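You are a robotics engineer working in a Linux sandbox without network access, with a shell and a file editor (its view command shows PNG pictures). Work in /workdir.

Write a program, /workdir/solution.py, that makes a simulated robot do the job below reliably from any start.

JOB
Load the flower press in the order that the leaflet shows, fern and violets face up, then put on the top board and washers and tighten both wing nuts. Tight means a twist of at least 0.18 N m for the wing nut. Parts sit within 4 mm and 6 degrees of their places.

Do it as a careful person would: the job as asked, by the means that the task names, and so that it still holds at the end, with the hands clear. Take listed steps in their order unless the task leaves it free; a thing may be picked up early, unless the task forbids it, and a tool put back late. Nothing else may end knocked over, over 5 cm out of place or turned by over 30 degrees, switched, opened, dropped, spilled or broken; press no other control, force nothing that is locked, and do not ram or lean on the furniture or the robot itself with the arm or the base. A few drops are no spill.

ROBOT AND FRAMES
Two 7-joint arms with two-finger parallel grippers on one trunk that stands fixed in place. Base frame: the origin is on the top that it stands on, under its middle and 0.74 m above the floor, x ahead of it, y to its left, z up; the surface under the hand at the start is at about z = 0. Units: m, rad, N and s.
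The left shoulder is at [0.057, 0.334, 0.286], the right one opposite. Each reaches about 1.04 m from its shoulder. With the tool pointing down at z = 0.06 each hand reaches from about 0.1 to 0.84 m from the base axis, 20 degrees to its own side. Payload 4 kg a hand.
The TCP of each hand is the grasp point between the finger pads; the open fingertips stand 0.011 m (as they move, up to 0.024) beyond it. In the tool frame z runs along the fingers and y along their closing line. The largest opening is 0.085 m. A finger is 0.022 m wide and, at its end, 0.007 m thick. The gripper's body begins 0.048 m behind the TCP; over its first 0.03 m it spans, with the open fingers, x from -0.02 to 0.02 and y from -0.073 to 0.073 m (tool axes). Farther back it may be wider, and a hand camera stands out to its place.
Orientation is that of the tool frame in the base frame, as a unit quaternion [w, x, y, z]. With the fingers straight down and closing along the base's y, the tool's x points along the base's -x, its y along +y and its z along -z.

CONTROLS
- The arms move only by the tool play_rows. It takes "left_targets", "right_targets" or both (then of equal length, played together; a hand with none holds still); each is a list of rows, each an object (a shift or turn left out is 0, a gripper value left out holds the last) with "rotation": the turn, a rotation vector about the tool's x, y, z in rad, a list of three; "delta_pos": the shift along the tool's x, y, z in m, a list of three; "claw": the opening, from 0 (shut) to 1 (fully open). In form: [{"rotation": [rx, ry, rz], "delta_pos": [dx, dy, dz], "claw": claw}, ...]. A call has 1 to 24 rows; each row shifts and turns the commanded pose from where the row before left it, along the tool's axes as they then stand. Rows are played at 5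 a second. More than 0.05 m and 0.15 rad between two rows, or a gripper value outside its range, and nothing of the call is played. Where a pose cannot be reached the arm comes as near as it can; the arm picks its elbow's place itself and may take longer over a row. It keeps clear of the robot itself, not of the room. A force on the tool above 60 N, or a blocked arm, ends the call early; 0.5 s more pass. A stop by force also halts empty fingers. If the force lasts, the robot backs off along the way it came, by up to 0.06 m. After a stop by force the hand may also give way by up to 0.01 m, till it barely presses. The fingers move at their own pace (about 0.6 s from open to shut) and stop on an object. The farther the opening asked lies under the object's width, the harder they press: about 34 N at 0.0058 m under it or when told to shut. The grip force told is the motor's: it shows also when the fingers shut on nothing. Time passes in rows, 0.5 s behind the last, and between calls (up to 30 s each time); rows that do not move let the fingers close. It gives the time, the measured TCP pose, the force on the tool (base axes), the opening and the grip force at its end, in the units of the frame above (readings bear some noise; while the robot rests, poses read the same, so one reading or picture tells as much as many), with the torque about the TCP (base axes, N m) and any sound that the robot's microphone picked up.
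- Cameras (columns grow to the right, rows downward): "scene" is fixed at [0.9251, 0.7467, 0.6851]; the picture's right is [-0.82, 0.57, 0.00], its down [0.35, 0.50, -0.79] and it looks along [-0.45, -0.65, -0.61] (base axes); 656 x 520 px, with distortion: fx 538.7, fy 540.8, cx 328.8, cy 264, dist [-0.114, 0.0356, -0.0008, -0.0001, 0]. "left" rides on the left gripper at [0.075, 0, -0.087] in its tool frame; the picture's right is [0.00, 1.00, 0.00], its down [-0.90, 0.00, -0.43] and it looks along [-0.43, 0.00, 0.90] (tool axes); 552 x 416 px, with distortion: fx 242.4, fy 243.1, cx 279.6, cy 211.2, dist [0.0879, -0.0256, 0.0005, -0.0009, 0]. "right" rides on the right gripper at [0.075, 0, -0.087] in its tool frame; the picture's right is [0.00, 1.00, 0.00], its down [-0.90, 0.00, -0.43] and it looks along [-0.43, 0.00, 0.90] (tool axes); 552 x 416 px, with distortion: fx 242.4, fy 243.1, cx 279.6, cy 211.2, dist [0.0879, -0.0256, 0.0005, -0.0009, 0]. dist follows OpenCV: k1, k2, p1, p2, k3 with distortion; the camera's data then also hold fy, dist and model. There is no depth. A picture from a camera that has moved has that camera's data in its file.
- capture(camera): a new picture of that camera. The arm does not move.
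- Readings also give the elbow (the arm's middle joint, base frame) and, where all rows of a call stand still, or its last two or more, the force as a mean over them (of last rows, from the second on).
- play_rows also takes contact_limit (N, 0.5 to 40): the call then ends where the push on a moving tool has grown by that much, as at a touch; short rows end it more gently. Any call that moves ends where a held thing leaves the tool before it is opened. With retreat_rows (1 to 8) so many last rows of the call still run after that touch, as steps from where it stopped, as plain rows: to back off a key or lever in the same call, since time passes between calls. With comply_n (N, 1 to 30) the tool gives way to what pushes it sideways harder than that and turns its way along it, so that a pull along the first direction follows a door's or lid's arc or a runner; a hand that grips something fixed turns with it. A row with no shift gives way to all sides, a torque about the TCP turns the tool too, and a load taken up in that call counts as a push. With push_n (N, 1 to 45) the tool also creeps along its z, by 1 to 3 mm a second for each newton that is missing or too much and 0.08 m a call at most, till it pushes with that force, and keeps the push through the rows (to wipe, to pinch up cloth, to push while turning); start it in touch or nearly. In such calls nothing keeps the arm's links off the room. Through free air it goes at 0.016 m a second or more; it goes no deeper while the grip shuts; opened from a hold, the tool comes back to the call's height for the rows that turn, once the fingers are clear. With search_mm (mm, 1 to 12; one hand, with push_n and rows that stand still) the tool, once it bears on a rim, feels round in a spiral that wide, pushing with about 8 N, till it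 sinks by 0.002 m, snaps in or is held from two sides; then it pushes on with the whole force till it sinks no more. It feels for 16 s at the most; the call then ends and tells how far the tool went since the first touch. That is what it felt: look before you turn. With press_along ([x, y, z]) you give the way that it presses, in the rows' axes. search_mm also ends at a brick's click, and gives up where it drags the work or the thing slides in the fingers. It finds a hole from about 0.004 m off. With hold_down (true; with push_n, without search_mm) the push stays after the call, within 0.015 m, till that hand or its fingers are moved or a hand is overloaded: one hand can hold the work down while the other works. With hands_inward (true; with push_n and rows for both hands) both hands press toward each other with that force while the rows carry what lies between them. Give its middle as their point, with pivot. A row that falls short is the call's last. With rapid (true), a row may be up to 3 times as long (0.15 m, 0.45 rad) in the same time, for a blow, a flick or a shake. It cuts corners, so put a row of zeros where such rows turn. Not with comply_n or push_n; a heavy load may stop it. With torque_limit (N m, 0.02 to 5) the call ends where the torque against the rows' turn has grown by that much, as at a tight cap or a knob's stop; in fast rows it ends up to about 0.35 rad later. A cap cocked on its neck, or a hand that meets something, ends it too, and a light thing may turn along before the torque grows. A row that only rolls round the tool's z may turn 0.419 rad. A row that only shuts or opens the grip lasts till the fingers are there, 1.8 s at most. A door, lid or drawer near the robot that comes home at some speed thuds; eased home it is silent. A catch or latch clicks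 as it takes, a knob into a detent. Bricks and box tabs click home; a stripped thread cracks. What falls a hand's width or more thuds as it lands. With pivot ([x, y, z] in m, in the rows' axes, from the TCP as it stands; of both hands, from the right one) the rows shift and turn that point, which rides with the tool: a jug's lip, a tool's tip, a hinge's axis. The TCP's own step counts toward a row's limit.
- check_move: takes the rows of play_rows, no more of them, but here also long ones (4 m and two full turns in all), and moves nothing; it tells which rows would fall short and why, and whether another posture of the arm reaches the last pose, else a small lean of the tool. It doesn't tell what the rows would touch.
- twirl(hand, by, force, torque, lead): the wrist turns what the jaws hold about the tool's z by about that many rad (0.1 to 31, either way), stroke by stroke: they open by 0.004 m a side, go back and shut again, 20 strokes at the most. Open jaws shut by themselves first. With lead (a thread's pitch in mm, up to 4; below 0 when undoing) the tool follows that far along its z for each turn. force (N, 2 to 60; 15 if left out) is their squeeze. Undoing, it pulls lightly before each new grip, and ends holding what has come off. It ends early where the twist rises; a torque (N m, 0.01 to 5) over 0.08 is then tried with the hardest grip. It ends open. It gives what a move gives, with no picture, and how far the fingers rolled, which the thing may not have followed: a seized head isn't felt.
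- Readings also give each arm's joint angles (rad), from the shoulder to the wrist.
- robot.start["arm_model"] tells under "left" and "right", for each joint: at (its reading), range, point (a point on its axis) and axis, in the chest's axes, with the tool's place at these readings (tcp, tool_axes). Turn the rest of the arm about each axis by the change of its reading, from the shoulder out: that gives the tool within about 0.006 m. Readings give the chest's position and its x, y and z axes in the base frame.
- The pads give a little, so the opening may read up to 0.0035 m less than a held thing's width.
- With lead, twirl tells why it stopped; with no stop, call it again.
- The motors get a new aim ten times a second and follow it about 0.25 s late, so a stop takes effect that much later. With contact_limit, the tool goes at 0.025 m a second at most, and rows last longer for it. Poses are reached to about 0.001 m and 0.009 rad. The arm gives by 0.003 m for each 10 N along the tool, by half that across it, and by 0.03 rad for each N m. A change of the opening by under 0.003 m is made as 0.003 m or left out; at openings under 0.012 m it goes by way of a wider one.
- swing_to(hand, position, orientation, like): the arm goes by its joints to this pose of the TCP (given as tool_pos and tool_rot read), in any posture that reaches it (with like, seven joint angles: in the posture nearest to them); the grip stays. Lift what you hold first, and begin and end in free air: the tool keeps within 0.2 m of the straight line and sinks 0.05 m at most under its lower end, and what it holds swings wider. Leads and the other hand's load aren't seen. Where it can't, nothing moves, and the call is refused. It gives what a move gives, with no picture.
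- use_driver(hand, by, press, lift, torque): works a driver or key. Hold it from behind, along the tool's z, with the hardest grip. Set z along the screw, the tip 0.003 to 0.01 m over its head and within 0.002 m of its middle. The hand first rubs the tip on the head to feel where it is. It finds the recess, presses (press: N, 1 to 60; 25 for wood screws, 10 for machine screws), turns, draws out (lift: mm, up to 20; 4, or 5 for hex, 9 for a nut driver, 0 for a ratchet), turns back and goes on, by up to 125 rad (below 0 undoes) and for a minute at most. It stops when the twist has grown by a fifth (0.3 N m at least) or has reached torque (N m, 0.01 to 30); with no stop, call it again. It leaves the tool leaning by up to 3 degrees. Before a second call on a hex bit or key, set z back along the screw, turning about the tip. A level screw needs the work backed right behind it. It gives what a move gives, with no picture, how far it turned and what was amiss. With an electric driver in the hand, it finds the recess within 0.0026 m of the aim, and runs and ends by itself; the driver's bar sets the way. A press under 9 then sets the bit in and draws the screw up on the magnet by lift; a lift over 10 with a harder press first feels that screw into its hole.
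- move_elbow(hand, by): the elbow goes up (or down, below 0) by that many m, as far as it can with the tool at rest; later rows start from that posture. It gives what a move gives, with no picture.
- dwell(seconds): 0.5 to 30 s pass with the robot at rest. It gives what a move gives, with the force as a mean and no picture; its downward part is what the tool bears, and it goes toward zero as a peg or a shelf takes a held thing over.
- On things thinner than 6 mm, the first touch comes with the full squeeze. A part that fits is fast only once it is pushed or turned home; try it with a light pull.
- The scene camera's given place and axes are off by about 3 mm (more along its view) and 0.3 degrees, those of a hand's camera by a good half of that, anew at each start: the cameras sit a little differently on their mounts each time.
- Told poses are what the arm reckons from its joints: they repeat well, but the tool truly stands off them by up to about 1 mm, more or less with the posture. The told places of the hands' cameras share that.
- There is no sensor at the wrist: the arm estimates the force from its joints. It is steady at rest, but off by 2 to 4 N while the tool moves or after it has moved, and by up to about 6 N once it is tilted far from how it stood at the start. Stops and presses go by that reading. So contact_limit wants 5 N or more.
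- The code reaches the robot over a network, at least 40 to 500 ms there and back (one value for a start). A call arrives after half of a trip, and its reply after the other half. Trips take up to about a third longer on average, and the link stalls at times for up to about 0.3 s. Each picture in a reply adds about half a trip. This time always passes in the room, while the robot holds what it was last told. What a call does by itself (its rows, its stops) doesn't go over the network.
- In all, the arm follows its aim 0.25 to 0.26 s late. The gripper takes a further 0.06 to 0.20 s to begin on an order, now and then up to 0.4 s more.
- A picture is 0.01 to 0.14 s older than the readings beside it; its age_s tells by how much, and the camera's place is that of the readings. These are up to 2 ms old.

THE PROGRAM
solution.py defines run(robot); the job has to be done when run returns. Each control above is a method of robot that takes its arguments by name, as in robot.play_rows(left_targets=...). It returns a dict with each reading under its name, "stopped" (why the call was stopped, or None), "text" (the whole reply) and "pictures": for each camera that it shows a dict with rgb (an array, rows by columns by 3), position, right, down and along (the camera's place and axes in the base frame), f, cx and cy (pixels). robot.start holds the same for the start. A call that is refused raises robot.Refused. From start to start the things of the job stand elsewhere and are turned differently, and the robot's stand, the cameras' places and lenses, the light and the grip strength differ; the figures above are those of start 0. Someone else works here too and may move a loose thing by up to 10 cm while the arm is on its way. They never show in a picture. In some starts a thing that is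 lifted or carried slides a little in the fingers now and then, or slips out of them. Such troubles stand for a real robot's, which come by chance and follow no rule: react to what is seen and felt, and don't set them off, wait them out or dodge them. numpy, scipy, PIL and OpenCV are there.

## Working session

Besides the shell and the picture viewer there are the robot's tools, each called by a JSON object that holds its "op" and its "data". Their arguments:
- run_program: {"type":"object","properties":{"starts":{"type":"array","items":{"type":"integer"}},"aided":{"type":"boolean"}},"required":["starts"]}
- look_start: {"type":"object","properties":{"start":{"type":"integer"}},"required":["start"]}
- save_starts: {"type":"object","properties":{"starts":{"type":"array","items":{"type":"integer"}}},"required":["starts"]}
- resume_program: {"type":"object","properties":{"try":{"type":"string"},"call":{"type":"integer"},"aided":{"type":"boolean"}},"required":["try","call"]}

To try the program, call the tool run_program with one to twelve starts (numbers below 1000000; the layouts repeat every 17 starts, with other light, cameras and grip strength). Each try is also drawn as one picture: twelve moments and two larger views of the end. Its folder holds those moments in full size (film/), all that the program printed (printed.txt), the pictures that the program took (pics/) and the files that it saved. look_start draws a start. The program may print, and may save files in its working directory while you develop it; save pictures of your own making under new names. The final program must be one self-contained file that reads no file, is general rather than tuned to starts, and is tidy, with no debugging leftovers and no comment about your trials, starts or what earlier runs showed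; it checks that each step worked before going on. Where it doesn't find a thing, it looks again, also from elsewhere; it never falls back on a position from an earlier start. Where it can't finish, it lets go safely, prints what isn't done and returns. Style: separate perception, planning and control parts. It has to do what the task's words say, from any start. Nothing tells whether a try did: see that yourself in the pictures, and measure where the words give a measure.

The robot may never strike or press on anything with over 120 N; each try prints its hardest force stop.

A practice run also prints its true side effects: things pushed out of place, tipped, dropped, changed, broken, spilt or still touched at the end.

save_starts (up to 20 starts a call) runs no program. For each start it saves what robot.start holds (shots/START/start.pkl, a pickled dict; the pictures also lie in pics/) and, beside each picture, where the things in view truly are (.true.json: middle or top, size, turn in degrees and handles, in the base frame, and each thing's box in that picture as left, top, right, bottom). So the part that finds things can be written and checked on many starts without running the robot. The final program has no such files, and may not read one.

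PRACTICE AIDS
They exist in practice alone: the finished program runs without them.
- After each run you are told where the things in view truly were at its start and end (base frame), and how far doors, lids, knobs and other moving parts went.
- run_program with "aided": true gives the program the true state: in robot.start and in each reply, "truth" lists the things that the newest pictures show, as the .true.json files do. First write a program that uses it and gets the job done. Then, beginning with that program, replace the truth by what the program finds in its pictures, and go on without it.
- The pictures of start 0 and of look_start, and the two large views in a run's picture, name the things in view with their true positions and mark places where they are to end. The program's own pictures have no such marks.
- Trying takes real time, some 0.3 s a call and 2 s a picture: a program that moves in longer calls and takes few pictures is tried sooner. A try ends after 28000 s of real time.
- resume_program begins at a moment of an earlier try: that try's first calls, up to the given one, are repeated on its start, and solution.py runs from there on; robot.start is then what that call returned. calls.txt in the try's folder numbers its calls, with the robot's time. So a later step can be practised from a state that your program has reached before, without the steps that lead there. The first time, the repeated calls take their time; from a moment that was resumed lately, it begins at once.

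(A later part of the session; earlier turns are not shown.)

```bash
cd /workdir && cat src/11_brass.py src/20_planning.py
```

```text
# ======================================================================================
# Perception: the brass parts
# ======================================================================================

def ring(radius, height, count=20):
    angles = np.linspace(0, 2 * np.pi, count, endpoint=False)
    return np.column_stack([radius * np.cos(angles), radius * np.sin(angles), np.full(count, height)])


def wing(side):
    return np.array([(side * out, y * WING_THICKNESS / 2, up) for out, up in WING_OUTLINE for y in (-1, 1)])


# Convex pieces, then both mouths of the bore. A part's own point is the middle of its foot.
BRASS_SHAPES = {"wing nut": [np.vstack([ring(HUB_RADIUS, 0), ring(HUB_RADIUS, HUB_HEIGHT)]), wing(1), wing(-1),
                             ring(NUT_BORE, 0), ring(NUT_BORE, HUB_HEIGHT)],
                "washer": [np.vstack([ring(WASHER_RADIUS, 0, 32), ring(WASHER_RADIUS, WASHER_THICKNESS, 32)]),
                           ring(WASHER_BORE, 0), ring(WASHER_BORE, WASHER_THICKNESS)],
                "stud": [np.vstack([ring(STUD_RADIUS, -0.015), ring(STUD_RADIUS, -0.001), ring(0.0022, 0)]),
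                         ring(1e-5, 0), ring(1e-5, 0)]}
BRASS_CORNERS = {kind: np.vstack(shape) for kind, shape in BRASS_SHAPES.items()}
BRASS_MIDDLE = {"wing nut": 0.0085 * UP, "washer": WASHER_THICKNESS / 2 * UP, "stud": -0.007 * UP}


def middle_of(part):
    return part.to_world(BRASS_MIDDLE[part.kind])


def brass_evidence(view, distance):
    """For each pixel, from -1 to 1, whether it shows brass: yellower than what is round it, or glaring."""
    window = int(0.02 * view.focal[0] / distance) * 2 + 1
    around = tone_of(cv2.medianBlur(view.rgb.astype(np.uint8), window).astype(np.float32)) - view.cast
    tones = view.tones
    yellow = (tones[..., 1] - 0.40 - 0.5 * np.clip(around[..., 1], 0, 0.45)) / 0.2
    yellow = np.minimum(yellow, np.minimum(tones[..., 0] + 0.1, 0.9 - tones[..., 0]) / 0.1)
    glare = np.minimum.reduce([(tones[..., 2] - around[..., 2] - 0.18) / 0.1, (view.rgb[..., 1] - 200) / 20,
                               (0.115 - tones[..., 0]) / 0.04])
    return np.clip(np.maximum(yellow, glare), -1, 1)


def steel_evidence(view, distance):
    """For each pixel, from -1 to 1, whether it shows steel rather than the top board's red wood."""
    window = int(0.012 * view.focal[0] / distance) * 2 + 1
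    wood = tone_of(cv2.medianBlur(view.rgb.astype(np.uint8), window).astype(np.float32)) - view.cast
    grey = (0.55 * wood[..., 0] - view.tones[..., 0]) / 0.06
    return np.clip(np.minimum(grey, np.maximum(0.0, (view.tones[..., 2] - wood[..., 2] + 0.3) / 0.5)), -1, 1)


class Lead(Body):
    """A spot of brass in one picture; its kind and its height are only guesses."""


def find_brass(view, leaflet, height, grounds):
    """Leads at that height, of about a washer's or a nut's size, that lie on these materials."""
    distance = (view.eye[2] - height) / max(-view.camera.axes[2, 2], 0.5)
    brass = ((brass_evidence(view, distance) > 0) & (view.hidden == 0)).astype(np.uint8)
    brass = cv2.morphologyEx(brass, cv2.MORPH_CLOSE, np.ones((3, 3)))
    count, labels, stats, centres = cv2.connectedComponentsWithStats(brass)
    plain = view.share(*grounds)
    spots = []
    for label in range(1, count):
        ray = view.ray(centres[label])
        if ray[2] > -0.2 or stats[label, cv2.CC_STAT_AREA] < 10:
            continue
        point = view.eye + ray * (height - view.eye[2]) / ray[2]
        size = view.pixel_size(point)
        area = stats[label, cv2.CC_STAT_AREA] * size ** 2
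        length = 2 * cv2.minEnclosingCircle(np.argwhere(labels == label).astype(np.float32))[1] * size
        around = point + np.vstack([ring(0.028, 0), ring(0.04, 0)])
        if 30e-6 < area < 750e-6 and length < 0.055 and in_plain_sight(view, leaflet, point[None])[0]:
            kind = "washer" if length < 0.024 else "wing nut"
            score = pixel_values(plain, view.project(around)).mean() * min(1.0, area / 120e-6)
            spots.append(Lead(point - BRASS_MIDDLE[kind], np.eye(3), kind, score))
    return spots


class Patch:
    """The enlarged evidence for brass round one point of a view, to compare silhouettes with."""
    ZOOM = 2

    def __init__(self, view, point, metal=brass_evidence):
        self.view = view
        self.scale = view.pixel_size(point) / self.ZOOM
        half = int(0.030 / self.scale)
        self.corner = view.project(point) - half / self.ZOOM
        pixels = self.corner + np.stack(np.meshgrid(*[np.arange(2 * half) / self.ZOOM] * 2), axis=-1)
        evidence = metal(view, view.camera.to_local(point)[2])
        self.seen = view.inside(pixels) & (pixel_values(view.hidden, pixels) == 0)
        self.evidence = (pixel_values(evidence, pixels) * self.seen).astype(np.float32)
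        labels, count = ndimage.label(ndimage.binary_closing(self.evidence > 0, iterations=3))
        nearness = np.exp(-0.5 * ((pixels - view.project(point)) ** 2).sum(axis=-1) * (self.ZOOM * self.scale / 0.008) ** 2)
        self.blob = labels == (1 + np.argmax(ndimage.sum(nearness, labels, range(1, count + 1))) if count else -1)
        self.ray = view.ray(pixels[self.blob].mean(axis=0) if count else view.project(point))

    def silhouette(self, part):
        corners = (self.view.project(part.to_world(BRASS_CORNERS[part.kind])) - self.corner) * self.ZOOM
        *pieces, mouth, far_mouth = np.split(corners.astype(np.float32),
                                             np.cumsum([len(piece) for piece in BRASS_SHAPES[part.kind]])[:-1])
        mask = np.zeros(self.evidence.shape, np.uint8)
        for piece in pieces:
            cv2.fillConvexPoly(mask, np.int32(16 * cv2.convexHull(piece) + 0.5), 1, shift=4)
        area, opening = cv2.intersectConvexConvex(mouth, far_mouth)
        if area > 4:
            cv2.fillConvexPoly(mask, np.int32(16 * opening + 0.5), 0, shift=4)
        return mask

    def support(self, part):
        """The evidence within the part's silhouette, in square millimetres."""
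        return float(np.vdot(self.evidence, self.silhouette(part))) * (1000 * self.scale) ** 2

    def evidence_at(self, points):
        return pixel_values(self.evidence, (self.view.project(points) - self.corner) * self.ZOOM)

    def overlap(self, part):
        mask = (self.silhouette(part) > 0) & self.seen
        return (mask & (self.evidence > 0)).sum() / max((mask | self.blob & self.seen).sum(), 1)


def refine_brass(patches, guess, spread, tries=400):
    """Fits a brass part's silhouettes; spread is how far guess may be off. The score is their overlap."""
    free, middle = spread > 0, BRASS_MIDDLE[guess.kind]

    def posed(values):
        change = np.eye(6)[free].T @ values
        return guess.moved(middle + change[:3], change[3:]).moved(-middle, np.zeros(3))

    def score(values):
        part = posed(values)
        return sum(patch.support(part) for patch in patches) - 0.7 * ((values / spread[free]) ** 2).sum()

    values = np.zeros(free.sum())
    for size in (1.0, -0.4):
        steps = size * np.minimum(spread, np.repeat([0.0015, 0.15], 3))[free]
        values, _ = climb(score, values, steps, tries // 2)
    part = posed(values)
    part.score = np.mean([patch.overlap(part) for patch in patches])
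    return part


def follow_brass(view, guess):
    """A held brass part in one view, which tells nothing of its distance; a turn counts only if it is plain."""
    patch = Patch(view, middle_of(guess))
    slid, turned = (refine_brass([patch], guess, np.repeat([0.003, spread], 3)) for spread in (0.0, 0.25))
    part = turned if patch.support(turned) > patch.support(slid) + 25 else slid
    ray = unit(middle_of(guess) - view.eye)
    part.position = part.position - ray * (ray @ (middle_of(part) - middle_of(guess)))
    return part


def stud_in_bore(view, nut):
    """Whether grey steel shows in the mouth of a nut's bore."""
    mouth = nut.to_world(np.vstack([ring(radius, HUB_HEIGHT) for radius in (0.0008, 0.0015, 0.0022)]))
    return np.percentile(pixel_values(view.tones[..., 1], view.project(mouth)), 25) < 0.5


def fit_brass(views, point):
    """Tells whether a washer or a wing nut lies near this point, and how, from two or more views."""
    patches = [Patch(view, point) for view in views]
    across = [np.eye(3) - np.outer(patch.ray, patch.ray) for patch in patches]
    level = 0.002 * np.outer(UP, UP)
    middle = np.linalg.solve(sum(across) + level, sum(a @ view.eye for a, view in zip(across, views)) + level @ point)

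    def placed(kind, axes):
        return Body(middle - axes @ BRASS_MIDDLE[kind], axes, kind)

    def support(part):
        return sum(patch.support(part) for patch in patches)

    washer = refine_brass(patches, placed("washer", np.eye(3)), np.array([0.005, 0.005, 0.005, 0.05, 0.05, 0]))
    if washer.score > 0.8:
        return washer
    loose = np.repeat([0.005, 0.5], 3)
    washer = refine_brass(patches, washer, loose * [1, 1, 1, 1, 1, 0])
    stances = [Rotation.from_euler("ZXZ", [azimuth, tilt, roll], degrees=True).as_matrix()
               for tilt in (0, 30, 60, 75, 90, 110, 130, 155, 180)
               for azimuth in np.arange(0, 360, 18 / max(np.sin(np.radians(tilt)), 0.05))
               for roll in ((-40, -20, 0, 20, 40) if 50 < tilt < 140 else range(0, 180, 15))]
    guesses = []
    for guess in sorted((placed("wing nut", axes) for axes in stances), key=support, reverse=True)[:60]:
        if len(guesses) < 5 and all(guess.axes[:, 2] @ other.axes[:, 2] < np.cos(0.45) for other in guesses):
            guesses.append(guess)
    nut = max((refine_brass(patches, guess, loose, 240) for guess in guesses), key=support)
    if nut.tilt < 0.3:
        nut, loose = placed("wing nut", turn_z(nut.yaw)), loose * [1, 1, 1, 0, 0, 1]
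    return max(washer, refine_brass(patches, nut, loose), key=lambda part: part.score)


# ======================================================================================
# Planning: what the arms can reach, what they would touch, and the way between two poses
# ======================================================================================

UPPER_ARM, FOREARM, HAND_LENGTH = 0.421, 0.3145, 0.3095
REACH_RANGE = (0.262, 0.712)        # shoulder to wrist
WRIST_BEND_RANGE = (0.30, 1.95)
ROLL_OVERRUN = 0.35                 # the elbow's swing adds this much to the last joint's range
ROW_SHIFT, ROW_TURN = 0.045, 0.14
TRAVEL_HEIGHT = 0.115
HIGH_TRAVEL = 0.36


def shoulder(side):
    return np.array([0.058, 0.333 * side, 0.286])


def hand_spheres(gap):
    """Spheres (x, y, z, radius) round the hand in tool axes; the first four are the fingers."""
    tip = fingertip_depth(gap)
    spheres = [(0, s * (gap / 2 + 0.003), tip - back, 0.012) for s in (1, -1) for back in (0.010, 0.030)]
    for s in (1, -1):
        spheres += [(0, s * (gap / 2 + 0.012), -0.035, 0.021), (0, s * (0.036 + 0.2 * gap), -0.062, 0.022),
                    (-0.039, s * 0.012, -0.096, 0.021), (0.060, s * 0.027, -0.153, 0.024)]
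    spheres += [(0.080, 0, -0.099, 0.021), (0, 0, -0.100, 0.041), (0, 0, -0.135, 0.041)]
    spheres += [(0, 0, -back, 0.047) for back in (0.18, 0.22, 0.265, HAND_LENGTH)]
    return np.array(spheres)


def reference_posture(side, poses):
    """Elbow, wrist, reach, wrist bend and hand roll for these poses, with the elbow straight up."""
    axes = tool_axes(poses)
    along = axes[:, :, 2]
    wrist = poses[:, :3] - HAND_LENGTH * along
    reach = np.linalg.norm(wrist - shoulder(side), axis=1)
    out = unit(wrist - shoulder(side))
    span = np.clip(reach, 0.11, UPPER_ARM + FOREARM - 1e-4)
    ahead = (UPPER_ARM ** 2 - FOREARM ** 2 + span ** 2) / (2 * span)
    above = np.sqrt(np.maximum(UPPER_ARM ** 2 - ahead ** 2, 0))
    elbow = shoulder(side) + out * ahead[:, None] + unit(UP - out * out[:, 2:]) * above[:, None]
    forearm = unit(wrist - elbow)
    bend = np.arccos(np.clip(np.sum(forearm * along, axis=1), -1, 1))
    hinge = unit(np.cross(forearm, along))
    roll = side * np.arctan2(-np.sum(np.cross(hinge, axes[:, :, 1]) * along, axis=1),
                             np.sum(hinge * axes[:, :, 1], axis=1))
    return elbow, wrist, reach, bend, roll


def reach_strain(side, pose):
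    """A cost that grows where the arm is nearly stretched out or folded up."""
    reach = reference_posture(side, pose[None])[2][0]
    return 400 * max(0.0, reach - 0.66, 0.32 - reach)


def capsule_distance(points, a, b, radius):
    share = np.clip((points - a) @ (b - a) / max((b - a) @ (b - a), 1e-12), 0, 1)
    return np.linalg.norm(points - a - share[..., None] * (b - a), axis=-1) - radius


def box_distance(points, body, half_size):
    excess = np.abs(body.to_local(points)) - half_size
    return np.linalg.norm(np.maximum(excess, 0), axis=-1) + np.minimum(excess.max(axis=-1), 0)


def leaflet_distance(points, leaflet):
    """Distance to the wedge that the leaning leaflet and its foot take up."""
    on_sheet = leaflet.to_local(points)
    back = -(points - leaflet.position) @ unit(leaflet.axes[:, 2] * [1, 1, 0])
    across = np.abs(on_sheet[..., 0]) - LEAFLET_WIDTH / 2
    profile = np.maximum.reduce([on_sheet[..., 2], on_sheet[..., 1] - LEAFLET_LENGTH, -back, back - 0.195,
                                 points[..., 2] - LEAFLET_LENGTH * np.cos(LEAFLET_LEAN)])
    return np.hypot(np.maximum(across, 0), np.maximum(profile, 0)) + np.minimum(np.maximum(across, profile), 0)


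@dataclass
class Layout:
    """What is known of the table, as far as the hands have to keep clear of it."""
    press: Body = None
    leaflet: Body = None
    racks: list = field(default_factory=list)
    layers: list = field(default_factory=list)      # those that still lie about
    stack: list = field(default_factory=list)       # the kinds of those on the press
    fitted: list = field(default_factory=list)      # (kind, end) of the brass parts on the studs
    pegs: list = field(default_factory=list)        # the tops of the washers' pegs
    floor: float = 0.0                              # the hands stay above this height

    @property
    def stack_top(self):
        return BASE_SIZE[2] + sum(LAYER_SIZE[kind][2] - SETTLING for kind in self.stack)

    @property
    def top_of_press(self):
        if not self.stack:
            return self.press
        return Body.level(*self.press.position[:2], self.stack_top, self.press.yaw, self.stack[-1])

    def seat(self, kind, underside, end=None, turned=0.0):
        """The pose of a layer over both studs, or of a brass part over the one at that end."""
        if kind in LAYER_SIZE:
            return Body.level(*self.press.position[:2], underside + LAYER_SIZE[kind][2], self.press.yaw + turned, kind)
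        return Body.level(*studs_of(self.press)[end][:2], underside, self.press.yaw + turned, kind)

    def free_ends(self, kind):
        return [end for end in (0, 1) if (kind, end) not in self.fitted]

    def note_if_seated(self, thing):
        """Notes a thing that has been found in its place on the press. Returns whether it is there."""
        if thing.kind in LAYER_SIZE:
            offsets = thing.seen_from(self.seat(thing.kind, self.stack_top))
            seated = np.abs(offsets.position).max() < 0.005 and abs(offsets.axes[0, 0]) > np.cos(0.06)
            self.stack += [thing.kind] * int(seated)
            return seated
        ends = [end for end in (0, 1) if thing.tilt < 0.3 and apart(thing, self.seat(thing.kind, 0.0, end)) < 0.005]
        self.fitted += [(thing.kind, end) for end in ends]
        return bool(ends)

    def space_of(self, kind, end):
        """The corners of the space that a washer or a wing nut takes up on a stud, however it is turned."""
        foot = ring(WASHER_RADIUS + 0.001, self.stack_top - STUD_TOP + WASHER_THICKNESS / 2)
        wings = [ring(NUT_SPAN / 2 + 0.001, height - FREE_RUN) for height in (NUT_HEIGHT, 0.005)]
        return studs_of(self.press)[end] + np.vstack([foot, *wings * (kind == "wing nut")])

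    def fitted_spaces(self):
        return [self.space_of(kind, end) for kind, end in self.fitted]

    def overhang(self, point):
        """How far a point lies outside the part of the table that the racks and the press mark out."""
        corners = np.vstack([corners_of(box) for box in (*self.racks, self.press)])[:, :2].astype(np.float32)
        return -cv2.pointPolygonTest(cv2.convexHull(corners), tuple(point[:2]), True)

    def settled(self, part, eye):
        """A brass part as seen from eye, put level if it nearly is, and moved along the ray onto what bears it."""
        part = Body(part.position, turn_z(part.yaw) if part.tilt < 0.15 else part.axes, part.kind, part.score)
        corners = corners_of(part)
        gaps = [(corners[:, 2] - self.ground_height(corners)).min()]
        gaps += [part.position[2] - PEG_COLLAR] * (part.kind == "washer")
        gap, ray = min(gaps, key=abs), middle_of(part) - eye
        part.position = part.position - ray * gap / ray[2] * (abs(gap) < 0.0035)
        return part

    def ground_height(self, points, but=None):
        """The height of what lies under these points, but for one layer."""
        boxes = [(rack, RACK_SIZE) for rack in self.racks] + [(self.press, BASE_SIZE)]
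        boxes += [(rack.moved([RAILS_MIDDLE + side * RAIL_SPACING / 2, 0, RAIL_TOP - RACK_SIZE[2]], np.zeros(3)),
                   (RAIL_WIDTH, RACK_SIZE[1])) for rack in self.racks for side in (1, -1)]
        boxes += [(layer, LAYER_SIZE[layer.kind]) for layer in self.layers if layer is not but]
        boxes += [(self.top_of_press, BOX_SIZE[self.top_of_press.kind])]
        boxes += [(Body(top, np.eye(3)), (0.011, 0.011)) for top in [*self.pegs, *studs_of(self.press)]]
        boxes += [(Body.level(*space.mean(axis=0)[:2], space[:, 2].max(), 0), np.ptp(space, axis=0))
                  for space in self.fitted_spaces()]
        height = np.zeros(points.shape[:-1])
        for box, size in boxes:
            over = (np.abs(box.to_local(points)[..., :2]) < np.array(size[:2]) / 2 + 0.0008).all(axis=-1)
            height = np.maximum(height, over * box.position[2])
        return height


@dataclass
class Planner:
    """Plans for one arm, with the other arm standing still."""
    side: int
    layout: Layout
    other_arm: list = field(default_factory=list)   # capsules (end, end, radius)
    gap: float = MAX_GAP
    load: Body = None                               # a carried layer, in tool axes

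    def clearance(self, poses, at_work=False):
        """For each pose, the room that is left beyond the safety margins; negative is too near.

        At work, the fingers are meant to be among the things on the table and are not checked.
        """
        poses = np.atleast_2d(poses)
        spheres = hand_spheres(self.gap)
        if self.load:
            along = np.linspace(-1, 1, 4) * (LAYER_SIZE[self.load.kind][0] / 2 - 0.018) + self.load.position[0]
            spheres = np.vstack([[(x, 0, 0.012, 0.032) for x in along], spheres])
        fingers = 8 if self.load else 4
        hand = poses[:, None, :3] + np.einsum("nij,kj->nki", tool_axes(poses), spheres[:, :3])
        elbow, wrist = reference_posture(self.side, poses)[:2]
        root = shoulder(self.side)
        links = [wrist + share * (elbow - wrist) for share in (0.2, 0.4, 0.6, 0.8, 1.0)]
        links += [elbow + share * (root - elbow) for share in (0.25, 0.5)]
        points = np.concatenate([hand, np.stack(links, axis=1)], axis=1)
        radii = np.concatenate([spheres[:, 3], np.full(len(links), 0.047)])

        room = np.full(points.shape[:2], np.inf)
        fixed = [(np.array([-0.01, 0, 0.0]), np.array([-0.01, 0, 0.06]), 0.058),
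                 (np.array([-0.01, 0, 0.0]), np.array([-0.10, 0, 0.9]), 0.03)]
        for a, b, radius in fixed + self.other_arm:
            room = np.minimum(room, capsule_distance(points, a, b, radius) - 0.012)
        own = np.minimum(capsule_distance(hand, root * [1, 1, 0], root, 0.048),
                         [capsule_distance(h, root, e, 0.047) for h, e in zip(hand, elbow)])
        room[:, :len(spheres)] = np.minimum(room[:, :len(spheres)], own - 0.012)
        if self.layout.leaflet is not None:
            room = np.minimum(room, leaflet_distance(points, self.layout.leaflet) - 0.014)
        low = self.low_things(points) - 0.004
        low[:, :fingers if at_work else fingers - 4] = np.inf
        return (np.minimum(room, low) - radii).min(axis=1)

    def low_things(self, points):
        layout = self.layout
        distance = points[..., 2] - layout.floor
        for rack in layout.racks:
            distance = np.minimum(distance, box_distance(points, rack, [RACK_SIZE[0] / 2, RACK_SIZE[1] / 2, 0.008]))
        for layer in layout.layers:
            distance = np.minimum(distance, box_distance(points, layer, np.array(LAYER_SIZE[layer.kind]) * [0.5, 0.5, 0]))
        if layout.press is not None:
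            distance = np.minimum(distance, box_distance(points, layout.press, [0.098, 0.038, 0.030]))
            for stud in studs_of(layout.press):
                distance = np.minimum(distance, capsule_distance(points, stud - 0.02 * UP, stud, 0.012))
        return distance

    def in_reach(self, poses):
        _, _, reach, bend, _ = reference_posture(self.side, np.atleast_2d(poses))
        return ((reach > REACH_RANGE[0]) & (reach < REACH_RANGE[1])
                & (bend > WRIST_BEND_RANGE[0]) & (bend < WRIST_BEND_RANGE[1]))

    def allows(self, poses, at_work=False):
        """Whether the arm can take all these poses."""
        return bool(self.in_reach(poses).all() and self.clearance(poses, at_work).min() > 0)

    def effort(self, start, roll, goals):
        """About how many rows it takes from start, where the hand's roll is roll, through these goals.

        The roll runs from 0 to a full turn, which is the last joint's range.
        """
        rolls = reference_posture(self.side, np.array(goals))[4] % (2 * np.pi)
        legs = np.diff([start, *goals], axis=0)
        swings = np.hypot(np.diff(rolls, prepend=roll), legs[:, 4])
        cramped = max(0.0, np.abs(rolls - np.pi).max() - 2.5)
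        return np.maximum(np.linalg.norm(legs[:, :3], axis=1) / ROW_SHIFT, swings / ROW_TURN).sum() + 25 * cramped

    def passable(self, waypoints, roll, slack):
        poses = path_poses(waypoints, 0.025, 0.15)
        _, _, reach, bend, rolls = reference_posture(self.side, poses)
        rolls = np.unwrap(rolls)
        rolls += 2 * np.pi * np.round((roll - rolls[0]) / (2 * np.pi))
        limit = max(np.pi + ROLL_OVERRUN, abs(rolls[0] - np.pi) + 0.2)
        if np.abs(rolls - np.pi).max() > limit or abs(rolls[-1] - np.pi) > np.pi + ROLL_OVERRUN:
            return False
        if reach.min() < min(REACH_RANGE[0], reach[0]) - 0.005 or reach.max() > max(REACH_RANGE[1], reach[0]) + 0.005:
            return False
        if bend.min() < min(WRIST_BEND_RANGE[0], bend[0]) - 0.05 or bend.max() > WRIST_BEND_RANGE[1] + 0.05:
            return False
        return self.clearance(poses).min() > slack

    def routes(self, start, roll, goal):
        """Yields free ways from start to goal as lists of waypoints, the quickest first."""
        slack = min(0.0, self.clearance(np.array([start, goal])).min() - 0.001)
        root = shoulder(self.side)
        options = []
        for winding in (-1, 0, 1):
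            end = goal.copy()
            end[3] = start[3] + wrap(goal[3] - start[3]) + 2 * np.pi * winding
            bearing = [np.arctan2(*(pose[:2] - root[:2])[::-1]) for pose in (start, end)]
            end_roll = roll + self.side * (end[3] - start[3] - wrap(bearing[1] - bearing[0]))
            if abs(end_roll - np.pi) > np.pi + 1.6:
                continue
            cramped = 25 * max(0.0, abs(end_roll - np.pi) - 2.5)
            ways = [[]]
            for height in (TRAVEL_HEIGHT, 0.2, HIGH_TRAVEL):
                ways.append([raised(pose, max(0.0, height - pose[2])) for pose in (start, end)])
            level = max(start[2], end[2], TRAVEL_HEIGHT)
            for x, y, z in itertools.product((0.3, 0.42, 0.55), (-0.36, -0.18, 0.0, 0.18, 0.36), (level, HIGH_TRAVEL)):
                if np.hypot(x - root[0], y - root[1]) < 0.66:
                    early, late = np.array([x, y, z, start[3], 0, 0]), np.array([x, y, z, end[3], 0, 0])
                    ways += [[(early + late) / 2], [early], [late], [early, late]]
                    ways.append([raised(start, z - start[2]), (early + late) / 2, raised(end, z - end[2])])
            options += [(path_rows([start, *way, end]) + cramped + 2 * len(way), [start, *way, end]) for way in ways]
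        for _, waypoints in sorted(options, key=lambda option: option[0]):
            if self.passable(waypoints, roll, slack):
                yield waypoints[1:]


def studs_of(press):
    """The tops of both studs; the press's own point is the middle of its base's top."""
    return press.to_world([[s * STUD_OFFSET, 0, STUD_TOP - BASE_SIZE[2]] for s in (-1, 1)])


def leg_rows(a, b, shift=ROW_SHIFT, swing=ROW_TURN):
    tilting = np.abs(b[4:] - a[4:]).sum()
    return max(np.linalg.norm(b[:3] - a[:3]) / shift, np.hypot(b[3] - a[3], tilting) / swing)


def path_rows(waypoints):
    return sum(leg_rows(a, b) for a, b in zip(waypoints, waypoints[1:]))


def path_poses(waypoints, shift=ROW_SHIFT, swing=ROW_TURN):
    """The waypoints with evenly spaced poses between them."""
    poses = [waypoints[0][None]]
    for a, b in zip(waypoints, waypoints[1:]):
        steps = int(np.ceil(leg_rows(a, b, shift, swing) - 1e-6))
        poses.append(np.linspace(a, b, steps + 1)[1:])
    return np.vstack(poses)


def viewpoint(target, distance, yaw, pitch):
    """The tool pose at which the hand's camera looks at target from that distance."""
    pose = np.array([0, 0, 0, yaw, pitch, 0.0])
    return shifted(pose, target - tool_axes(pose) @ (CAMERA_OFFSET + distance * CAMERA_AXIS))
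```

```bash
cd /workdir && cat src/21_grasps.py
```

```text
# ======================================================================================
# Planning: grasps and places to set things down
# ======================================================================================

POINTING_DOWN = np.diag([-1.0, 1.0, -1.0])
TIP_CLEARANCE = 0.001
PITCH_RANGE = np.radians([-42, 60])     # beyond it the hand's body or camera would meet the table
LEVEL_WINGS = np.radians(9)             # a steeper nut twists out of a grasp on its wing tips
TIP_BITE = 0.009                        # how far the fingertips reach past a nut's wing tips
FOOT_GRIP = 0.017                       # from a nut's foot to where a pad bears on both its wings
SWEEP_GAP = 0.06
NUT_GAP = NUT_SPAN + 0.012              # at this opening the fingers go round a nut without touching it
FEELING_TURN = 0.6                      # how far the hand turns on to feel whether a nut is tight
ALL_YAWS = np.radians(np.arange(0, 360, 15))
SELF_RIGHTING = np.radians(24)          # a nut that is let go within this of upright stands up


@dataclass
class Grasp:
    pose: np.ndarray
    width: float
    opening: float
    cost: float = 0.0
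    feel: bool = False                  # whether the fingertips have to find the ground by touch
    pinch: float = 0.0                  # how far up the thing's own axis the pads have it between them


def fingertip_points(*gaps):
    """Points on the lower edges of both fingers at these openings, in tool axes."""
    return np.array([(x, side * (gap / 2 + out), fingertip_depth(gap) - back) for gap in gaps for side in (1, -1)
                     for x in (-PAD_HALF_WIDTH, 0, PAD_HALF_WIDTH)
                     for out, back in ((0, 0), (0.007, 0), (0, 0.012), (0.010, 0.012), (0.013, 0.025))])


def clear_of_ground(grasp, layout, but=None):
    """Lifts a grasp till the fingers, open or shut, are above the ground. Returns by how much."""
    points = tool_frame(grasp.pose).to_world(fingertip_points(*np.linspace(grasp.width, grasp.opening, 3)))
    lift = max(0.0, TIP_CLEARANCE - (points[:, 2] - layout.ground_height(points, but)).min())
    grasp.pose = raised(grasp.pose, lift)
    return lift


def flat_grasps(thing, width, underside, offsets, yaws, layout):
    """Grasps across a flat thing, with the fingertips a little under it where there is room."""
    grasps = []
    for yaw, offset, spare in itertools.product(yaws, offsets, (0.016, 0.008)):
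        frame = thing.moved(np.zeros(3), yaw * UP)
        depth = underside + 0.0045 - fingertip_depth(width)
        grasp = Grasp(tool_pose(frame.to_world([-offset, 0, -depth]), frame.axes @ POINTING_DOWN), width, width + spare)
        lift = clear_of_ground(grasp, layout, thing)
        grasp.feel = lift > 0.0015 + underside / 2
        grasp.cost = 4000 * lift + 500 * abs(offset - offsets[0]) + 60 * grasp.feel + 8 * ((spare < 0.01) != grasp.feel)
        if lift < 0.0055 + max(underside, WASHER_THICKNESS):
            grasps.append(grasp)
    return grasps


def layer_grasps(layer, layout):
    """The top board is taken a little off its middle, so that the camera sees its end."""
    length, width, thickness = LAYER_SIZE[layer.kind]
    offsets = (length - LAYER_SIZE["vent card"][0]) / 2 + np.arange(0, 0.07, 0.015)
    return flat_grasps(layer, width, thickness, offsets, (0, np.pi), layout)


def washer_grasps(washer, layout):
    return flat_grasps(washer, 2 * WASHER_RADIUS, 0.0, [0.0], ALL_YAWS, layout)


def upright_pitch(held):
    """The tool's pitch at which a nut that is held by its wing tips stands upright."""
    return np.arctan2(held.axes[0, 2], -held.axes[2, 2])


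def by_its_foot(held):
    return abs(held.axes[1, 2]) > 0.7


def tip_grasps(nut, layout):
    """Grasps on both wing tips, if these are level. For a lying nut the hand leans the way that stands it up."""
    if abs(nut.axes[2, 0]) > np.sin(LEVEL_WINGS):
        return []
    upright, depth, grasps = nut.tilt < 0.1, fingertip_depth(NUT_SPAN), []
    tips = nut.to_world([[side * NUT_SPAN / 2, 0, WING_TIP_HEIGHT] for side in (1, -1)])
    pitches = np.radians(np.arange(-20, 21, 10) if upright else np.arange(-40, 41, 10))
    offsets = [0.0] if upright else np.arange(-7.5, 8, 1.5) / 1000
    for side, pitch, offset in itertools.product((1, -1), pitches, offsets):
        pose = np.array([*tips.mean(axis=0), nut.yaw + side * np.pi / 2, pitch, 0])
        pose = shifted(pose, -tool_axes(pose) @ [offset, 0, depth - TIP_BITE])
        grasp = Grasp(pose, NUT_SPAN, NUT_SPAN + 0.011, pinch=WING_TIP_HEIGHT)
        clear_of_ground(grasp, layout)
        frame = tool_frame(grasp.pose)
        on_pads = frame.to_local(tips)
        margin = min(depth - on_pads[:, 2].max(), PAD_HALF_WIDTH - np.abs(on_pads[:, 0]).max())
        needed = upright_pitch(nut.seen_from(frame))
        left_over = abs(needed - np.clip(needed, *PITCH_RANGE))
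        if margin > 0.0012:
            grasp.cost = 150 * abs(needed) if upright else 70 + 20 * (left_over > SELF_RIGHTING)
            grasp.cost += 150 * max(0.0, 1 - margin / 0.005) ** 2 + 500 * abs(offset)
            grasps.append(grasp)
    return grasps


def foot_grasps(nut, layout):
    """Grasps on a nut that lies on its side, between its foot and the hollow of its wings."""
    if abs(nut.tilt - np.pi / 2) > 0.27:
        return []
    slope, depth, grasps = np.arcsin(nut.axes[2, 0]), fingertip_depth(FOOT_GRIP), []
    contacts = nut.to_world([(side * PAD_HALF_WIDTH, 0, FOOT_GRIP) for side in (1, -1)] + [(0, 0, 0)])
    for side, skew, spare in itertools.product((1, -1), (0, -0.15, 0.15), (0.013, 0.009)):
        yaw = np.arctan2(*(side * nut.axes[1::-1, 2])) - np.pi / 2
        pitch = skew - slope * np.sign(heading(yaw) @ nut.axes[:, 0])
        pose = np.array([*nut.to_world(FOOT_GRIP / 2 * UP), yaw, pitch, 0])
        grasp = Grasp(backed(pose, depth - 0.005), FOOT_GRIP, FOOT_GRIP + spare, pinch=FOOT_GRIP / 2)
        clear_of_ground(grasp, layout)
        margin = depth - tool_frame(grasp.pose).to_local(contacts)[:, 2].max()
        if margin > 0.0008:
            grasp.cost = 60 * max(0.0, 1 - margin / 0.004) ** 2 + 8 * (spare < 0.01) + 50 * abs(skew)
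            grasps.append(grasp)
    return grasps


def sweeps(nut, layout):
    """(cost, start, end) of ways to push a nut with one finger from an awkward place onto open, level ground."""
    middle, ways = middle_of(nut), []
    for bearing, distance in itertools.product(np.radians(np.arange(0, 360, 20)), (0.02, 0.03, 0.045, 0.08)):
        along = heading(bearing)
        goal = middle + distance * along
        track = layout.ground_height(np.linspace(middle, goal, 6))
        if np.ptp(layout.ground_height(goal + np.vstack([ring(0.028, 0), ring(0.016, 0)]))) or np.diff(track).max() > 0:
            continue
        strain = min(reach_strain(side, np.array([*goal, 0, 0, 0])) for side in SIDES.values())
        for side, pitch in itertools.product((1, -1), (0, 0.3, -0.3, 0.6, -0.6)):
            start = np.array([*(middle + 0.005 * along), bearing + side * np.pi / 2, pitch, 0])
            tips = tool_axes(start) @ [-0.006 * np.sign(pitch), 0, fingertip_depth(SWEEP_GAP)]
            start, push = shifted(start, -tips - 0.01 * UP), (distance + 0.012) * along
            lift = max(clear_of_ground(Grasp(shifted(start, share * push), SWEEP_GAP, SWEEP_GAP), layout)
                       for share in np.linspace(0, 1, 6))
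            if lift < 0.0135 + PAD_HALF_WIDTH * abs(np.sin(pitch)) / 2:
                start = raised(start, lift)
                ways.append((4000 * lift + 300 * distance + 3 * strain, start, shifted(start, push)))
    return ways


def brass_grasps(part, layout):
    return washer_grasps(part, layout) if part.kind == "washer" else tip_grasps(part, layout) + foot_grasps(part, layout)


def tip_hold(held):
    """How a nut that one hand holds by its foot is to sit in the other hand, whose camera faces the first."""
    across = np.array([np.sign(held.axes[2, 1]), 0, 0])
    depth = fingertip_depth(NUT_SPAN) - TIP_BITE + WING_TIP_HEIGHT
    return Body(depth * UP, np.column_stack([np.cross(across, -UP), across, -UP]), held.kind)


def meeting_poses(giver_side):
    """(cost, pose) for the hand that takes a nut over in the air, each hand leaning to its own side."""
    return [(150 * z + 30 * abs(swing) + 40 * abs(pitch + 0.8), np.array([x, y, z, giver_side * np.pi / 2 + swing, pitch, 0]))
            for x, y, z in itertools.product((0.4, 0.5, 0.6), (-0.15, 0.0, 0.15), (0.11, 0.17, 0.26))
            for swing in (0, -0.5, 0.5) for pitch in (-0.8, -0.55, -1.05)]


def resting(pose, held, gap, layout):
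    """This pose, lowered or lifted till the held thing or the fingers just clear the ground."""
    frame = tool_frame(pose)
    points = np.vstack([frame.to_world(fingertip_points(gap, gap + 0.012)), corners_of(held.carried_by(frame))])
    return raised(pose, 0.0003 - (points[:, 2] - layout.ground_height(points)).min())


def free_spots(layout, others, across=RAILS_MIDDLE, height=0.0):
    """(place, yaw) on a line along each rack, clear of the layers and of these points."""
    spots = [(rack.to_world([across, y, height]), rack.yaw) for rack in layout.racks for y in (-0.123, -0.041, 0.041, 0.123)]
    taken = [layer.position for layer in layout.layers] + list(others)
    return [spot for spot in spots if all(np.linalg.norm(spot[0] - point) > 0.06 for point in taken)]


def flat_set_downs(held, layout, others):
    """(cost, pose) of ways to lay a layer across the rails, or a washer on one, where the fingers can take it again."""
    if held.kind == "washer":
        spots = [spot for side in (1, -1) for spot in free_spots(layout, others, RAILS_MIDDLE + side * RAIL_SPACING / 2)]
        yaws, top = (np.pi / 2, -np.pi / 2), RAIL_TOP
    else:
        spots, yaws, top = free_spots(layout, others), (0, np.pi), RAIL_TOP + LAYER_SIZE[held.kind][2]
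    return [(0.0, pose_for(held, Body.level(*spot[:2], top, yaw + turned))) for spot, yaw in spots for turned in yaws]


def nut_set_downs(held, gap, layout, others):
    """(cost, pose) of ways to stand a held nut up, or else to lay it on its side."""
    needed = upright_pitch(held)
    reached = np.clip(needed, *PITCH_RANGE)
    pitches = [(60 * abs(needed - pitch), pitch) for pitch in reached - np.sign(needed) * np.radians([0, 5, 10, 15])
               if abs(needed - pitch) < SELF_RIGHTING]
    pitches += [(60, needed - np.sign(needed) * np.pi / 2)] if abs(needed) > 0.8 else []
    if by_its_foot(held):
        pitches = [(0, 0.0)]
    options, spots = [], [spot for spot, _ in free_spots(layout, others)]
    for (cost, pitch), yaw, spot in itertools.product(pitches, np.radians(np.arange(0, 360, 20)), spots):
        pose = np.array([0, 0, 0, yaw, pitch, 0])
        pose = resting(shifted(pose, spot - tool_axes(pose) @ held.to_world(BRASS_MIDDLE["wing nut"])), held, gap, layout)
        fall = corners_of(held.carried_by(tool_frame(pose)))[:, 2].min() - spot[2]
        options.append((cost + 3000 * fall, pose))
    return options


def look_pairs(grasp_pose):
    """Pairs of poses for two views of what lies at a grasp, the second of them straight behind the grasp."""
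    axes = tool_axes(grasp_pose)
    behind = backed(grasp_pose, 0.065)
    shifts = [axes @ shift for shift in ([-0.07, 0, -0.005], [-0.045, 0.06, -0.005], [-0.045, -0.06, -0.005])]
    return [[shifted(behind, [*shift[:2], max(shift[2], 0.0)]), behind] for shift in shifts]


def press_lookout(press, yaw):
    """A pose along the press from which the hand sees both its sides and at least one end."""
    return np.array([*press.position[:2], TRAVEL_HEIGHT, yaw, 0, 0])


def cross_lookouts(press):
    """Poses across the press, from which the hand sees both its ends past a held layer."""
    return [np.array([*(press.position + back * heading(yaw))[:2], 0.15, yaw, 0, 0])
            for back in (CAMERA_OFFSET[0], 0.045) for yaw in (press.yaw + np.pi / 2, press.yaw - np.pi / 2)]


def holding_grasps(layout, stud):
    """Grasps across the top board at the far end from a stud, with the hand leaning away from it."""
    away = unit((layout.press.position - stud) * [1, 1, 0])
    width, grasps = LAYER_SIZE["top board"][1], []
    for turned, lean, along in itertools.product((0, np.pi), np.radians([35, 28, 21, 14]), (0.084, 0.068)):
        yaw = layout.press.yaw + turned
        pose = np.array([0, 0, 0, yaw, lean * np.sign(heading(yaw) @ away), 0])
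        pad = (layout.press.position + along * away) * [1, 1, 0] + (layout.stack_top - 0.006) * UP
        pose = shifted(pose, pad - tool_axes(pose)[:, 2] * (fingertip_depth(width) - 0.006))
        grasps.append(Grasp(pose, width, width + 0.02, 30 * abs(lean - 0.55) + 300 * (0.084 - along)))
    return grasps


def nut_strokes(nut, seat, side):
    """(cost, first pose, poses of a stroke) for turning a nut on its stud, with the pads on both sides of its hub."""
    hub = [*nut.position[:2], seat + 0.0045 + fingertip_depth(2 * HUB_RADIUS)]
    strokes = []
    for last in ALL_YAWS:
        stroke = [np.array([*hub, last + angle, 0, 0]) for angle in np.linspace(np.pi, -FEELING_TURN, 8)]
        off_centre = abs(reference_posture(side, stroke[3][None])[4][0] % (2 * np.pi) - np.pi)
        if off_centre < 1.0:
            strokes.append((40 * off_centre, np.array([*hub, last + (nut.yaw - last) % np.pi, 0, 0]), stroke))
    return strokes


def turning_sweep(side, stud):
    """Capsules round an arm that turns a nut on this stud."""
    pose = np.array([*(stud + 0.012 * UP), 0, 0, 0])
    elbow, wrist = (joint[0] for joint in reference_posture(side, pose[None])[:2])
    return [(stud + 0.05 * UP, stud + 0.09 * UP, 0.065), (stud + 0.11 * UP, stud + 0.17 * UP, 0.101),
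            (stud, wrist, 0.047), (wrist, elbow, 0.047), (elbow, shoulder(side), 0.047)]
```

```bash
cd /workdir && cat src/30_control.py
```

```text
# ======================================================================================
# Control: the arms
# ======================================================================================

MAX_ROWS = 24
TOUCH_FORCE = 7.0
TIGHTENING_TORQUE = 0.35             # twice what the job asks for, as the reading is rough
LEAST_TWIST = 0.22                   # what a nut has to bear at rest to count as tight
MOST_STROKES = 24
PARK_BEARING, PARK_DISTANCE = 0.8, 0.38


def rows_along(poses):
    """Rows for play_rows that lead through these poses."""
    axes = tool_axes(poses)
    return [{"delta_pos": (axes[i].T @ (poses[i + 1, :3] - poses[i, :3])).tolist(),
             "rotation": Rotation.from_matrix(axes[i].T @ axes[i + 1]).as_rotvec().tolist()}
            for i in range(len(poses) - 1)]


class Arm:
    """One arm with its camera. Rows are relative to the commanded pose, so that pose is tracked here."""

    def __init__(self, robot, name, readings, layout):
        self.robot, self.name, self.readings, self.layout = robot, name, readings, layout
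        self.side = SIDES[name]
        self.offset = np.zeros(3)       # from the tool's readings to where its camera's told place puts it
        self.command = np.zeros(6)
        self.command = self.pose
        self.mount = np.zeros(6)        # how the camera sits off its told place
        self.held = None                # what the fingers hold, in tool axes
        self.parked = False
        self.other = None

    def reading(self, name):
        return self.readings[f"{self.name}_{name}"]

    @property
    def pose(self):
        w, x, y, z = self.reading("tool_rot")
        axes = Rotation.from_quat([x, y, z, w]).as_matrix()
        return tool_pose(self.reading("tool_pos") + self.offset, axes, self.command[3])

    @property
    def frame(self):
        return tool_frame(self.pose)

    @property
    def gap(self):
        return self.reading("finger_gap")

    @property
    def roll(self):
        return np.pi - self.reading("joint angles")[6]

    def capsules(self):
        """The arm as it stands, for the other arm to keep clear of."""
        frame, root, spheres = self.frame, shoulder(self.side), hand_spheres(self.gap)[:-4]
        elbow, wrist = np.array(self.reading("elbow")), frame.to_world([0, 0, -HAND_LENGTH])
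        links = [(root * [1, 1, 0], root, 0.048), (root, elbow, 0.047), (elbow, wrist, 0.047),
                 (wrist, frame.to_world([0, 0, -0.17]), 0.047)]
        return links + [(at, at, radius) for at, radius in zip(frame.to_world(spheres[:, :3]), spheres[:, 3])]

    def planner(self, gap=None, alone=False):
        """A planner for this arm; alone, it assumes that the other arm will be parked."""
        others, root = self.other.capsules(), shoulder(-self.side)
        if alone:
            others = [others[0], (root, root + [0.09, 0.0, 0.41], 0.05)]
        load = self.held if self.held and self.held.kind in LAYER_SIZE else None
        return Planner(self.side, self.layout, others, gap or self.gap, load)

    def look(self):
        view = View(self.robot.capture(camera=self.name)["pictures"][self.name])
        view.tool = TOOL_IN_CAMERA.carried_by(view.camera)
        correction = 0.5 * (view.tool.position - self.pose[:3])
        self.offset, self.command = self.offset + correction, shifted(self.command, correction)
        view.camera = view.camera.moved(self.mount[:3], self.mount[3:])
        return view.behind(*(view.tool.to_world(part) for part in finger_parts(self.gap)))

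    def call(self, control, **arguments):
        try:
            reply = getattr(self.robot, control)(**arguments)
        except self.robot.Refused as refusal:
            raise Trouble(f"the {self.name} arm refused {control}: {refusal}") from refusal
        self.readings.update(reply)
        if self.held and "left the tool" in (reply["stopped"] or ""):
            kind, self.held, self.command = self.held.kind, None, self.pose
            raise Trouble(f"the {kind} slipped out of the {self.name} hand")
        return reply

    def play(self, rows, **options):
        return self.call("play_rows", **{f"{self.name}_targets": rows}, **options)

    def move(self, waypoints, gap=None, step=ROW_SHIFT, **options):
        """Moves along straight legs. Returns why the move was stopped, or None."""
        self.parked = False
        poses = path_poses([self.command, *waypoints], step)
        if len(poses) == 1:
            poses = np.array([self.command, waypoints[-1]])
        rows = rows_along(poses)
        if gap is not None:
            rows[0]["claw"] = gap / MAX_GAP
        for first in range(0, len(rows), MAX_ROWS):
            stopped = self.play(rows[first:first + MAX_ROWS], **options)["stopped"]
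            self.command = poses[min(first + MAX_ROWS, len(rows))].copy()
            error = self.pose - self.command
            if stopped or np.linalg.norm(error[:3]) > 0.012 or np.abs(error[3:]).max() > 0.06:
                self.command = self.pose
                return stopped or "it fell short"
        self.command += error * np.repeat([0.9 if np.linalg.norm(error[:3]) > 0.0015 else 0.3, 0.3], 3)
        return None

    def near(self, pose):
        """The same pose with its yaw on the hand's present turn."""
        return np.array([*pose[:3], self.command[3] + wrap(pose[3] - self.command[3]), *pose[4:]])

    def go(self, *poses, gap=None, **options):
        """Goes straight through these nearby poses."""
        stopped = self.move([self.near(pose) for pose in poses], gap, **options)
        if stopped:
            raise Trouble(f"the {self.name} arm was stopped: {stopped}")

    def rise(self, height, gap=None):
        self.go(raised(self.command, height), gap=gap)

    def get_clear(self):
        """Lifts the hand off the table, aslant if the way straight up is barred."""
        for aside in [np.zeros(3), *ring(0.04, 0, 8)]:
            goal = shifted(self.command, aside + (TRAVEL_HEIGHT - self.command[2]) * UP)
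            if self.command[2] < TRAVEL_HEIGHT - 0.015 and (not aside.any() or self.can_follow([goal])):
                self.move([goal])

    def settle(self, pose):
        """Goes to a nearby pose as exactly as the arm can."""
        for _ in range(3):
            self.go(pose)
            error = self.pose - self.near(pose)
            if np.linalg.norm(error[:2]) < 0.0005 and abs(error[3]) < 0.006:
                break

    def lower(self, pose, step=0.005):
        """Goes down to a nearby pose, but stops at a touch. Returns how far above that pose it is."""
        self.move([self.near(pose)], step=step, contact_limit=TOUCH_FORCE)
        return self.pose[2] - pose[2]

    def feel_round(self):
        """Presses down lightly and searches in a spiral till what the hand holds sinks in."""
        self.play([{}, {}], push_n=4, search_mm=5, press_along=(-UP @ self.frame.axes).tolist())
        self.command = self.pose

    def can_follow(self, waypoints):
        """Asks the robot whether the arm would get along this way."""
        coarseness = max(1.0, path_rows([self.command, *waypoints]) / 18)
        poses = path_poses([self.command, *waypoints], ROW_SHIFT * coarseness, ROW_TURN * coarseness)
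        return len(poses) == 1 or "every row is in reach" in self.robot.check_move(
            **{f"{self.name}_targets": rows_along(poses)})["text"]

    def travel(self, goal, gap=None):
        """Goes to goal by a free way."""
        self.lift_elbow()
        planner = self.planner(max(self.gap, gap or 0.0))
        for waypoints in itertools.islice(planner.routes(self.command, self.roll, goal), 6):
            if self.can_follow(waypoints):
                stopped = self.move(waypoints, gap)
                if stopped:
                    raise Trouble(f"the {self.name} arm was stopped: {stopped}")
                return
        raise NoWay(f"the {self.name} arm finds no free way")

    def lift_elbow(self):
        """Brings a sagging elbow back up, where the planner takes it to be."""
        sag = reference_posture(self.side, self.pose[None])[0][0, 2] - self.reading("elbow")[2]
        if sag > 0.06 and self.pose[2] > 0.08:
            self.call("move_elbow", hand=self.name, by=float(sag - 0.01))
            self.command = self.pose

    def park(self):
        """Takes the hand up and aside, out of the other hand's way and of the scene camera's view."""
        if self.parked:
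            return
        bearing = self.side * PARK_BEARING
        place = (shoulder(self.side) + PARK_DISTANCE * heading(bearing)) * [1, 1, 0] + HIGH_TRAVEL * UP
        for roll in (np.clip(self.roll, 2.0, 2 * np.pi - 2.0), np.pi, self.roll):
            try:
                self.travel(np.array([*place, bearing + self.side * roll, 0, 0]))
                self.parked = True
                return
            except NoWay:
                continue
        raise NoWay(f"the {self.name} arm cannot get out of the way")

    def set_gap(self, gap):
        self.play([{"claw": gap / MAX_GAP}])

    def shut(self, width, **options):
        """Closes the fingers on something of this width, in small steps so as not to knock it away."""
        gaps = np.arange(min(self.gap - 0.003, width + 0.005), width - 0.005, -0.0031)
        self.play([{}] * 3 * bool(options) + [{"claw": gap / MAX_GAP} for gap in gaps] + [{"claw": 0.0}], **options)
        self.play([{}, {}])

    def straddle(self, grasp):
        """Goes down to a grasp from just above it, with open fingers."""
        self.go(raised(grasp.pose, 0.022), gap=grasp.opening)
        self.settle(raised(grasp.pose, 0.022))
        if self.lower(raised(grasp.pose, 0.003 * grasp.feel)) > 0.003:
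            self.rise(0.05)
            raise Trouble("the fingers met something")

    def close_on(self, grasp):
        """Takes hold. For a thin thing on level ground, the fingertips slide on that ground as they shut."""
        self.straddle(grasp)
        if grasp.feel:
            self.lower(raised(grasp.pose, -0.009), step=0.0015)
            self.shut(grasp.width, push_n=TOUCH_FORCE)
            self.command = self.pose
        else:
            self.shut(grasp.width)
        if abs(self.gap - grasp.width) > 0.004:
            self.set_gap(grasp.opening)
            self.rise(0.05)
            raise Trouble("the fingers did not shut on it squarely")

    def take_over(self, pose, width):
        """Goes in along the fingers and shuts them on what the other hand holds."""
        self.settle(backed(pose, 0.035))
        blocked = self.move([self.near(pose)], step=0.005, contact_limit=TOUCH_FORCE)
        if not blocked:
            self.shut(width)
        if blocked or abs(self.gap - width) > 0.003:
            self.set_gap(width + 0.014)
            self.go(backed(self.command, 0.07))
            raise Trouble("the hand did not get hold of what the other one offered")

    def sweep(self, start, end):
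        """Goes down round a thing with open fingers and pushes it along the ground."""
        self.go(raised(start, 0.022))
        if self.lower(start) < 0.003:
            self.move([self.near(end)], step=0.005, contact_limit=TOUCH_FORCE)
            self.go(shifted(self.command, 0.004 * unit(start[:3] - end[:3])))
        self.rise(0.06)

    def spin(self, angle, gap=None, step=0.4, **options):
        """Sets the fingers, then turns them clockwise about their axis. Returns why that was stopped, or None."""
        count = int(np.ceil(abs(angle) / step))
        rows = [{"claw": gap / MAX_GAP}] if gap is not None else []
        stopped = self.play(rows + [{"rotation": [0.0, 0.0, angle / count]}] * count, **options)["stopped"]
        self.command[3] -= angle / 2 if stopped else angle
        if stopped:
            self.command = self.pose
        return stopped

    def twist(self):
        """The torque on the hand about the vertical, as a mean of some readings at rest."""
        return np.mean([self.call("dwell", seconds=0.5)[f"{self.name}_wrist_torque"][2] for _ in range(3)])

    def feels_tight(self):
        """Eases off a nut and turns against it slowly. Returns whether it bears the twist that is asked for."""
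        self.spin(-0.2)
        slack = self.twist()
        resisted = self.spin(0.2 + FEELING_TURN, step=0.05, torque_limit=TIGHTENING_TORQUE)
        return bool(resisted) and self.twist() - slack > LEAST_TWIST

    def turn_tight(self, first_stroke):
        """Turns the nut between the fingers by half turns, pushing its wings, till it is tight."""
        last_yaw = self.command[3] - first_stroke
        for _ in range(MOST_STROKES):
            if self.command[3] < last_yaw + 0.1 and self.spin(-np.pi, NUT_GAP):
                raise Trouble("the hand cannot turn back round the wing nut")
            resisted = self.spin(self.command[3] - last_yaw, 0.0, torque_limit=TIGHTENING_TORQUE)
            if self.gap < HUB_RADIUS:
                raise NotThere("there is no wing nut between the fingers")
            if (resisted or self.gap > 2 * HUB_RADIUS + 0.0015) and self.feels_tight():
                return
        raise Trouble("the wing nut does not get tight")

    def hold(self, thing, pinch):
        """Notes what the fingers have shut on; they have centred it."""
        held = thing.seen_from(self.frame)
        held.position = held.position - [0, held.to_world(pinch * UP)[1], 0]
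        if thing.kind == "washer":
            held = held.moved(np.zeros(3), np.arctan2(*(held.axes.T @ [-1, 0, 0])[1::-1]) * UP)
        elif thing.kind == "wing nut" and by_its_foot(held):
            flat = np.cross(UP, held.axes.T @ [0, np.sign(held.axes[1, 2]), 0])
            held = held.moved(pinch * UP, flat).moved(-pinch * UP, np.zeros(3))
        self.held = held

    def note_miss(self):
        """The held part has come down on a stud's tip, which tells how far from the camera it really is."""
        part = self.held.carried_by(self.frame)
        ray = middle_of(part) - self.frame.to_world(CAMERA_OFFSET)
        part.position = part.position + ray / ray[2] * np.clip(STUD_TOP - 0.0005 - part.position[2], -0.005, 0.005)
        self.held = part.seen_from(self.frame)

    def let_go(self, spare=0.014):
        self.held = None
        self.set_gap(min(MAX_GAP, self.gap + spare))
        self.play([{}])


@dataclass(eq=False)
class Option:
    """One way to do a step. It begins at the first of the free poses and goes on to those at the work."""
    arm: Arm
    free: list
    work: list = field(default_factory=list)
    cost: float = 0.0
    gap: float = None
    detail: object = None


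def ranked(options, together=False, keep_off=()):
    """Yields the options that the arms can do, the best first."""
    @cache
    def planner(arm, gap):
        made = arm.planner(gap, alone=not together)
        made.other_arm += keep_off
        return made

    def price(option):
        arm = option.arm
        poses = option.free + option.work
        return (option.cost + planner(arm, option.gap).effort(arm.command, arm.roll, option.free or poses[:1])
                + reach_strain(arm.side, poses[-1]) + 15 * (arm.parked and not arm.other.parked))

    for option in sorted(options, key=price):
        checks = planner(option.arm, option.gap)
        if all(checks.allows(np.array(poses), poses is option.work) for poses in (option.free, option.work) if poses):
            yield option


def begin(options, together=False):
    """Takes an arm to the beginning of the first of these options that it can get to, and returns that one.

    The other arm is parked first, unless the two are to work together.
    """
    for option in itertools.islice(options, 10):
        try:
            if not together:
                option.arm.other.park()
            option.arm.travel(option.free[0], option.gap)
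            return option
        except NoWay:
            continue
    raise NoWay("no arm can get there")
```

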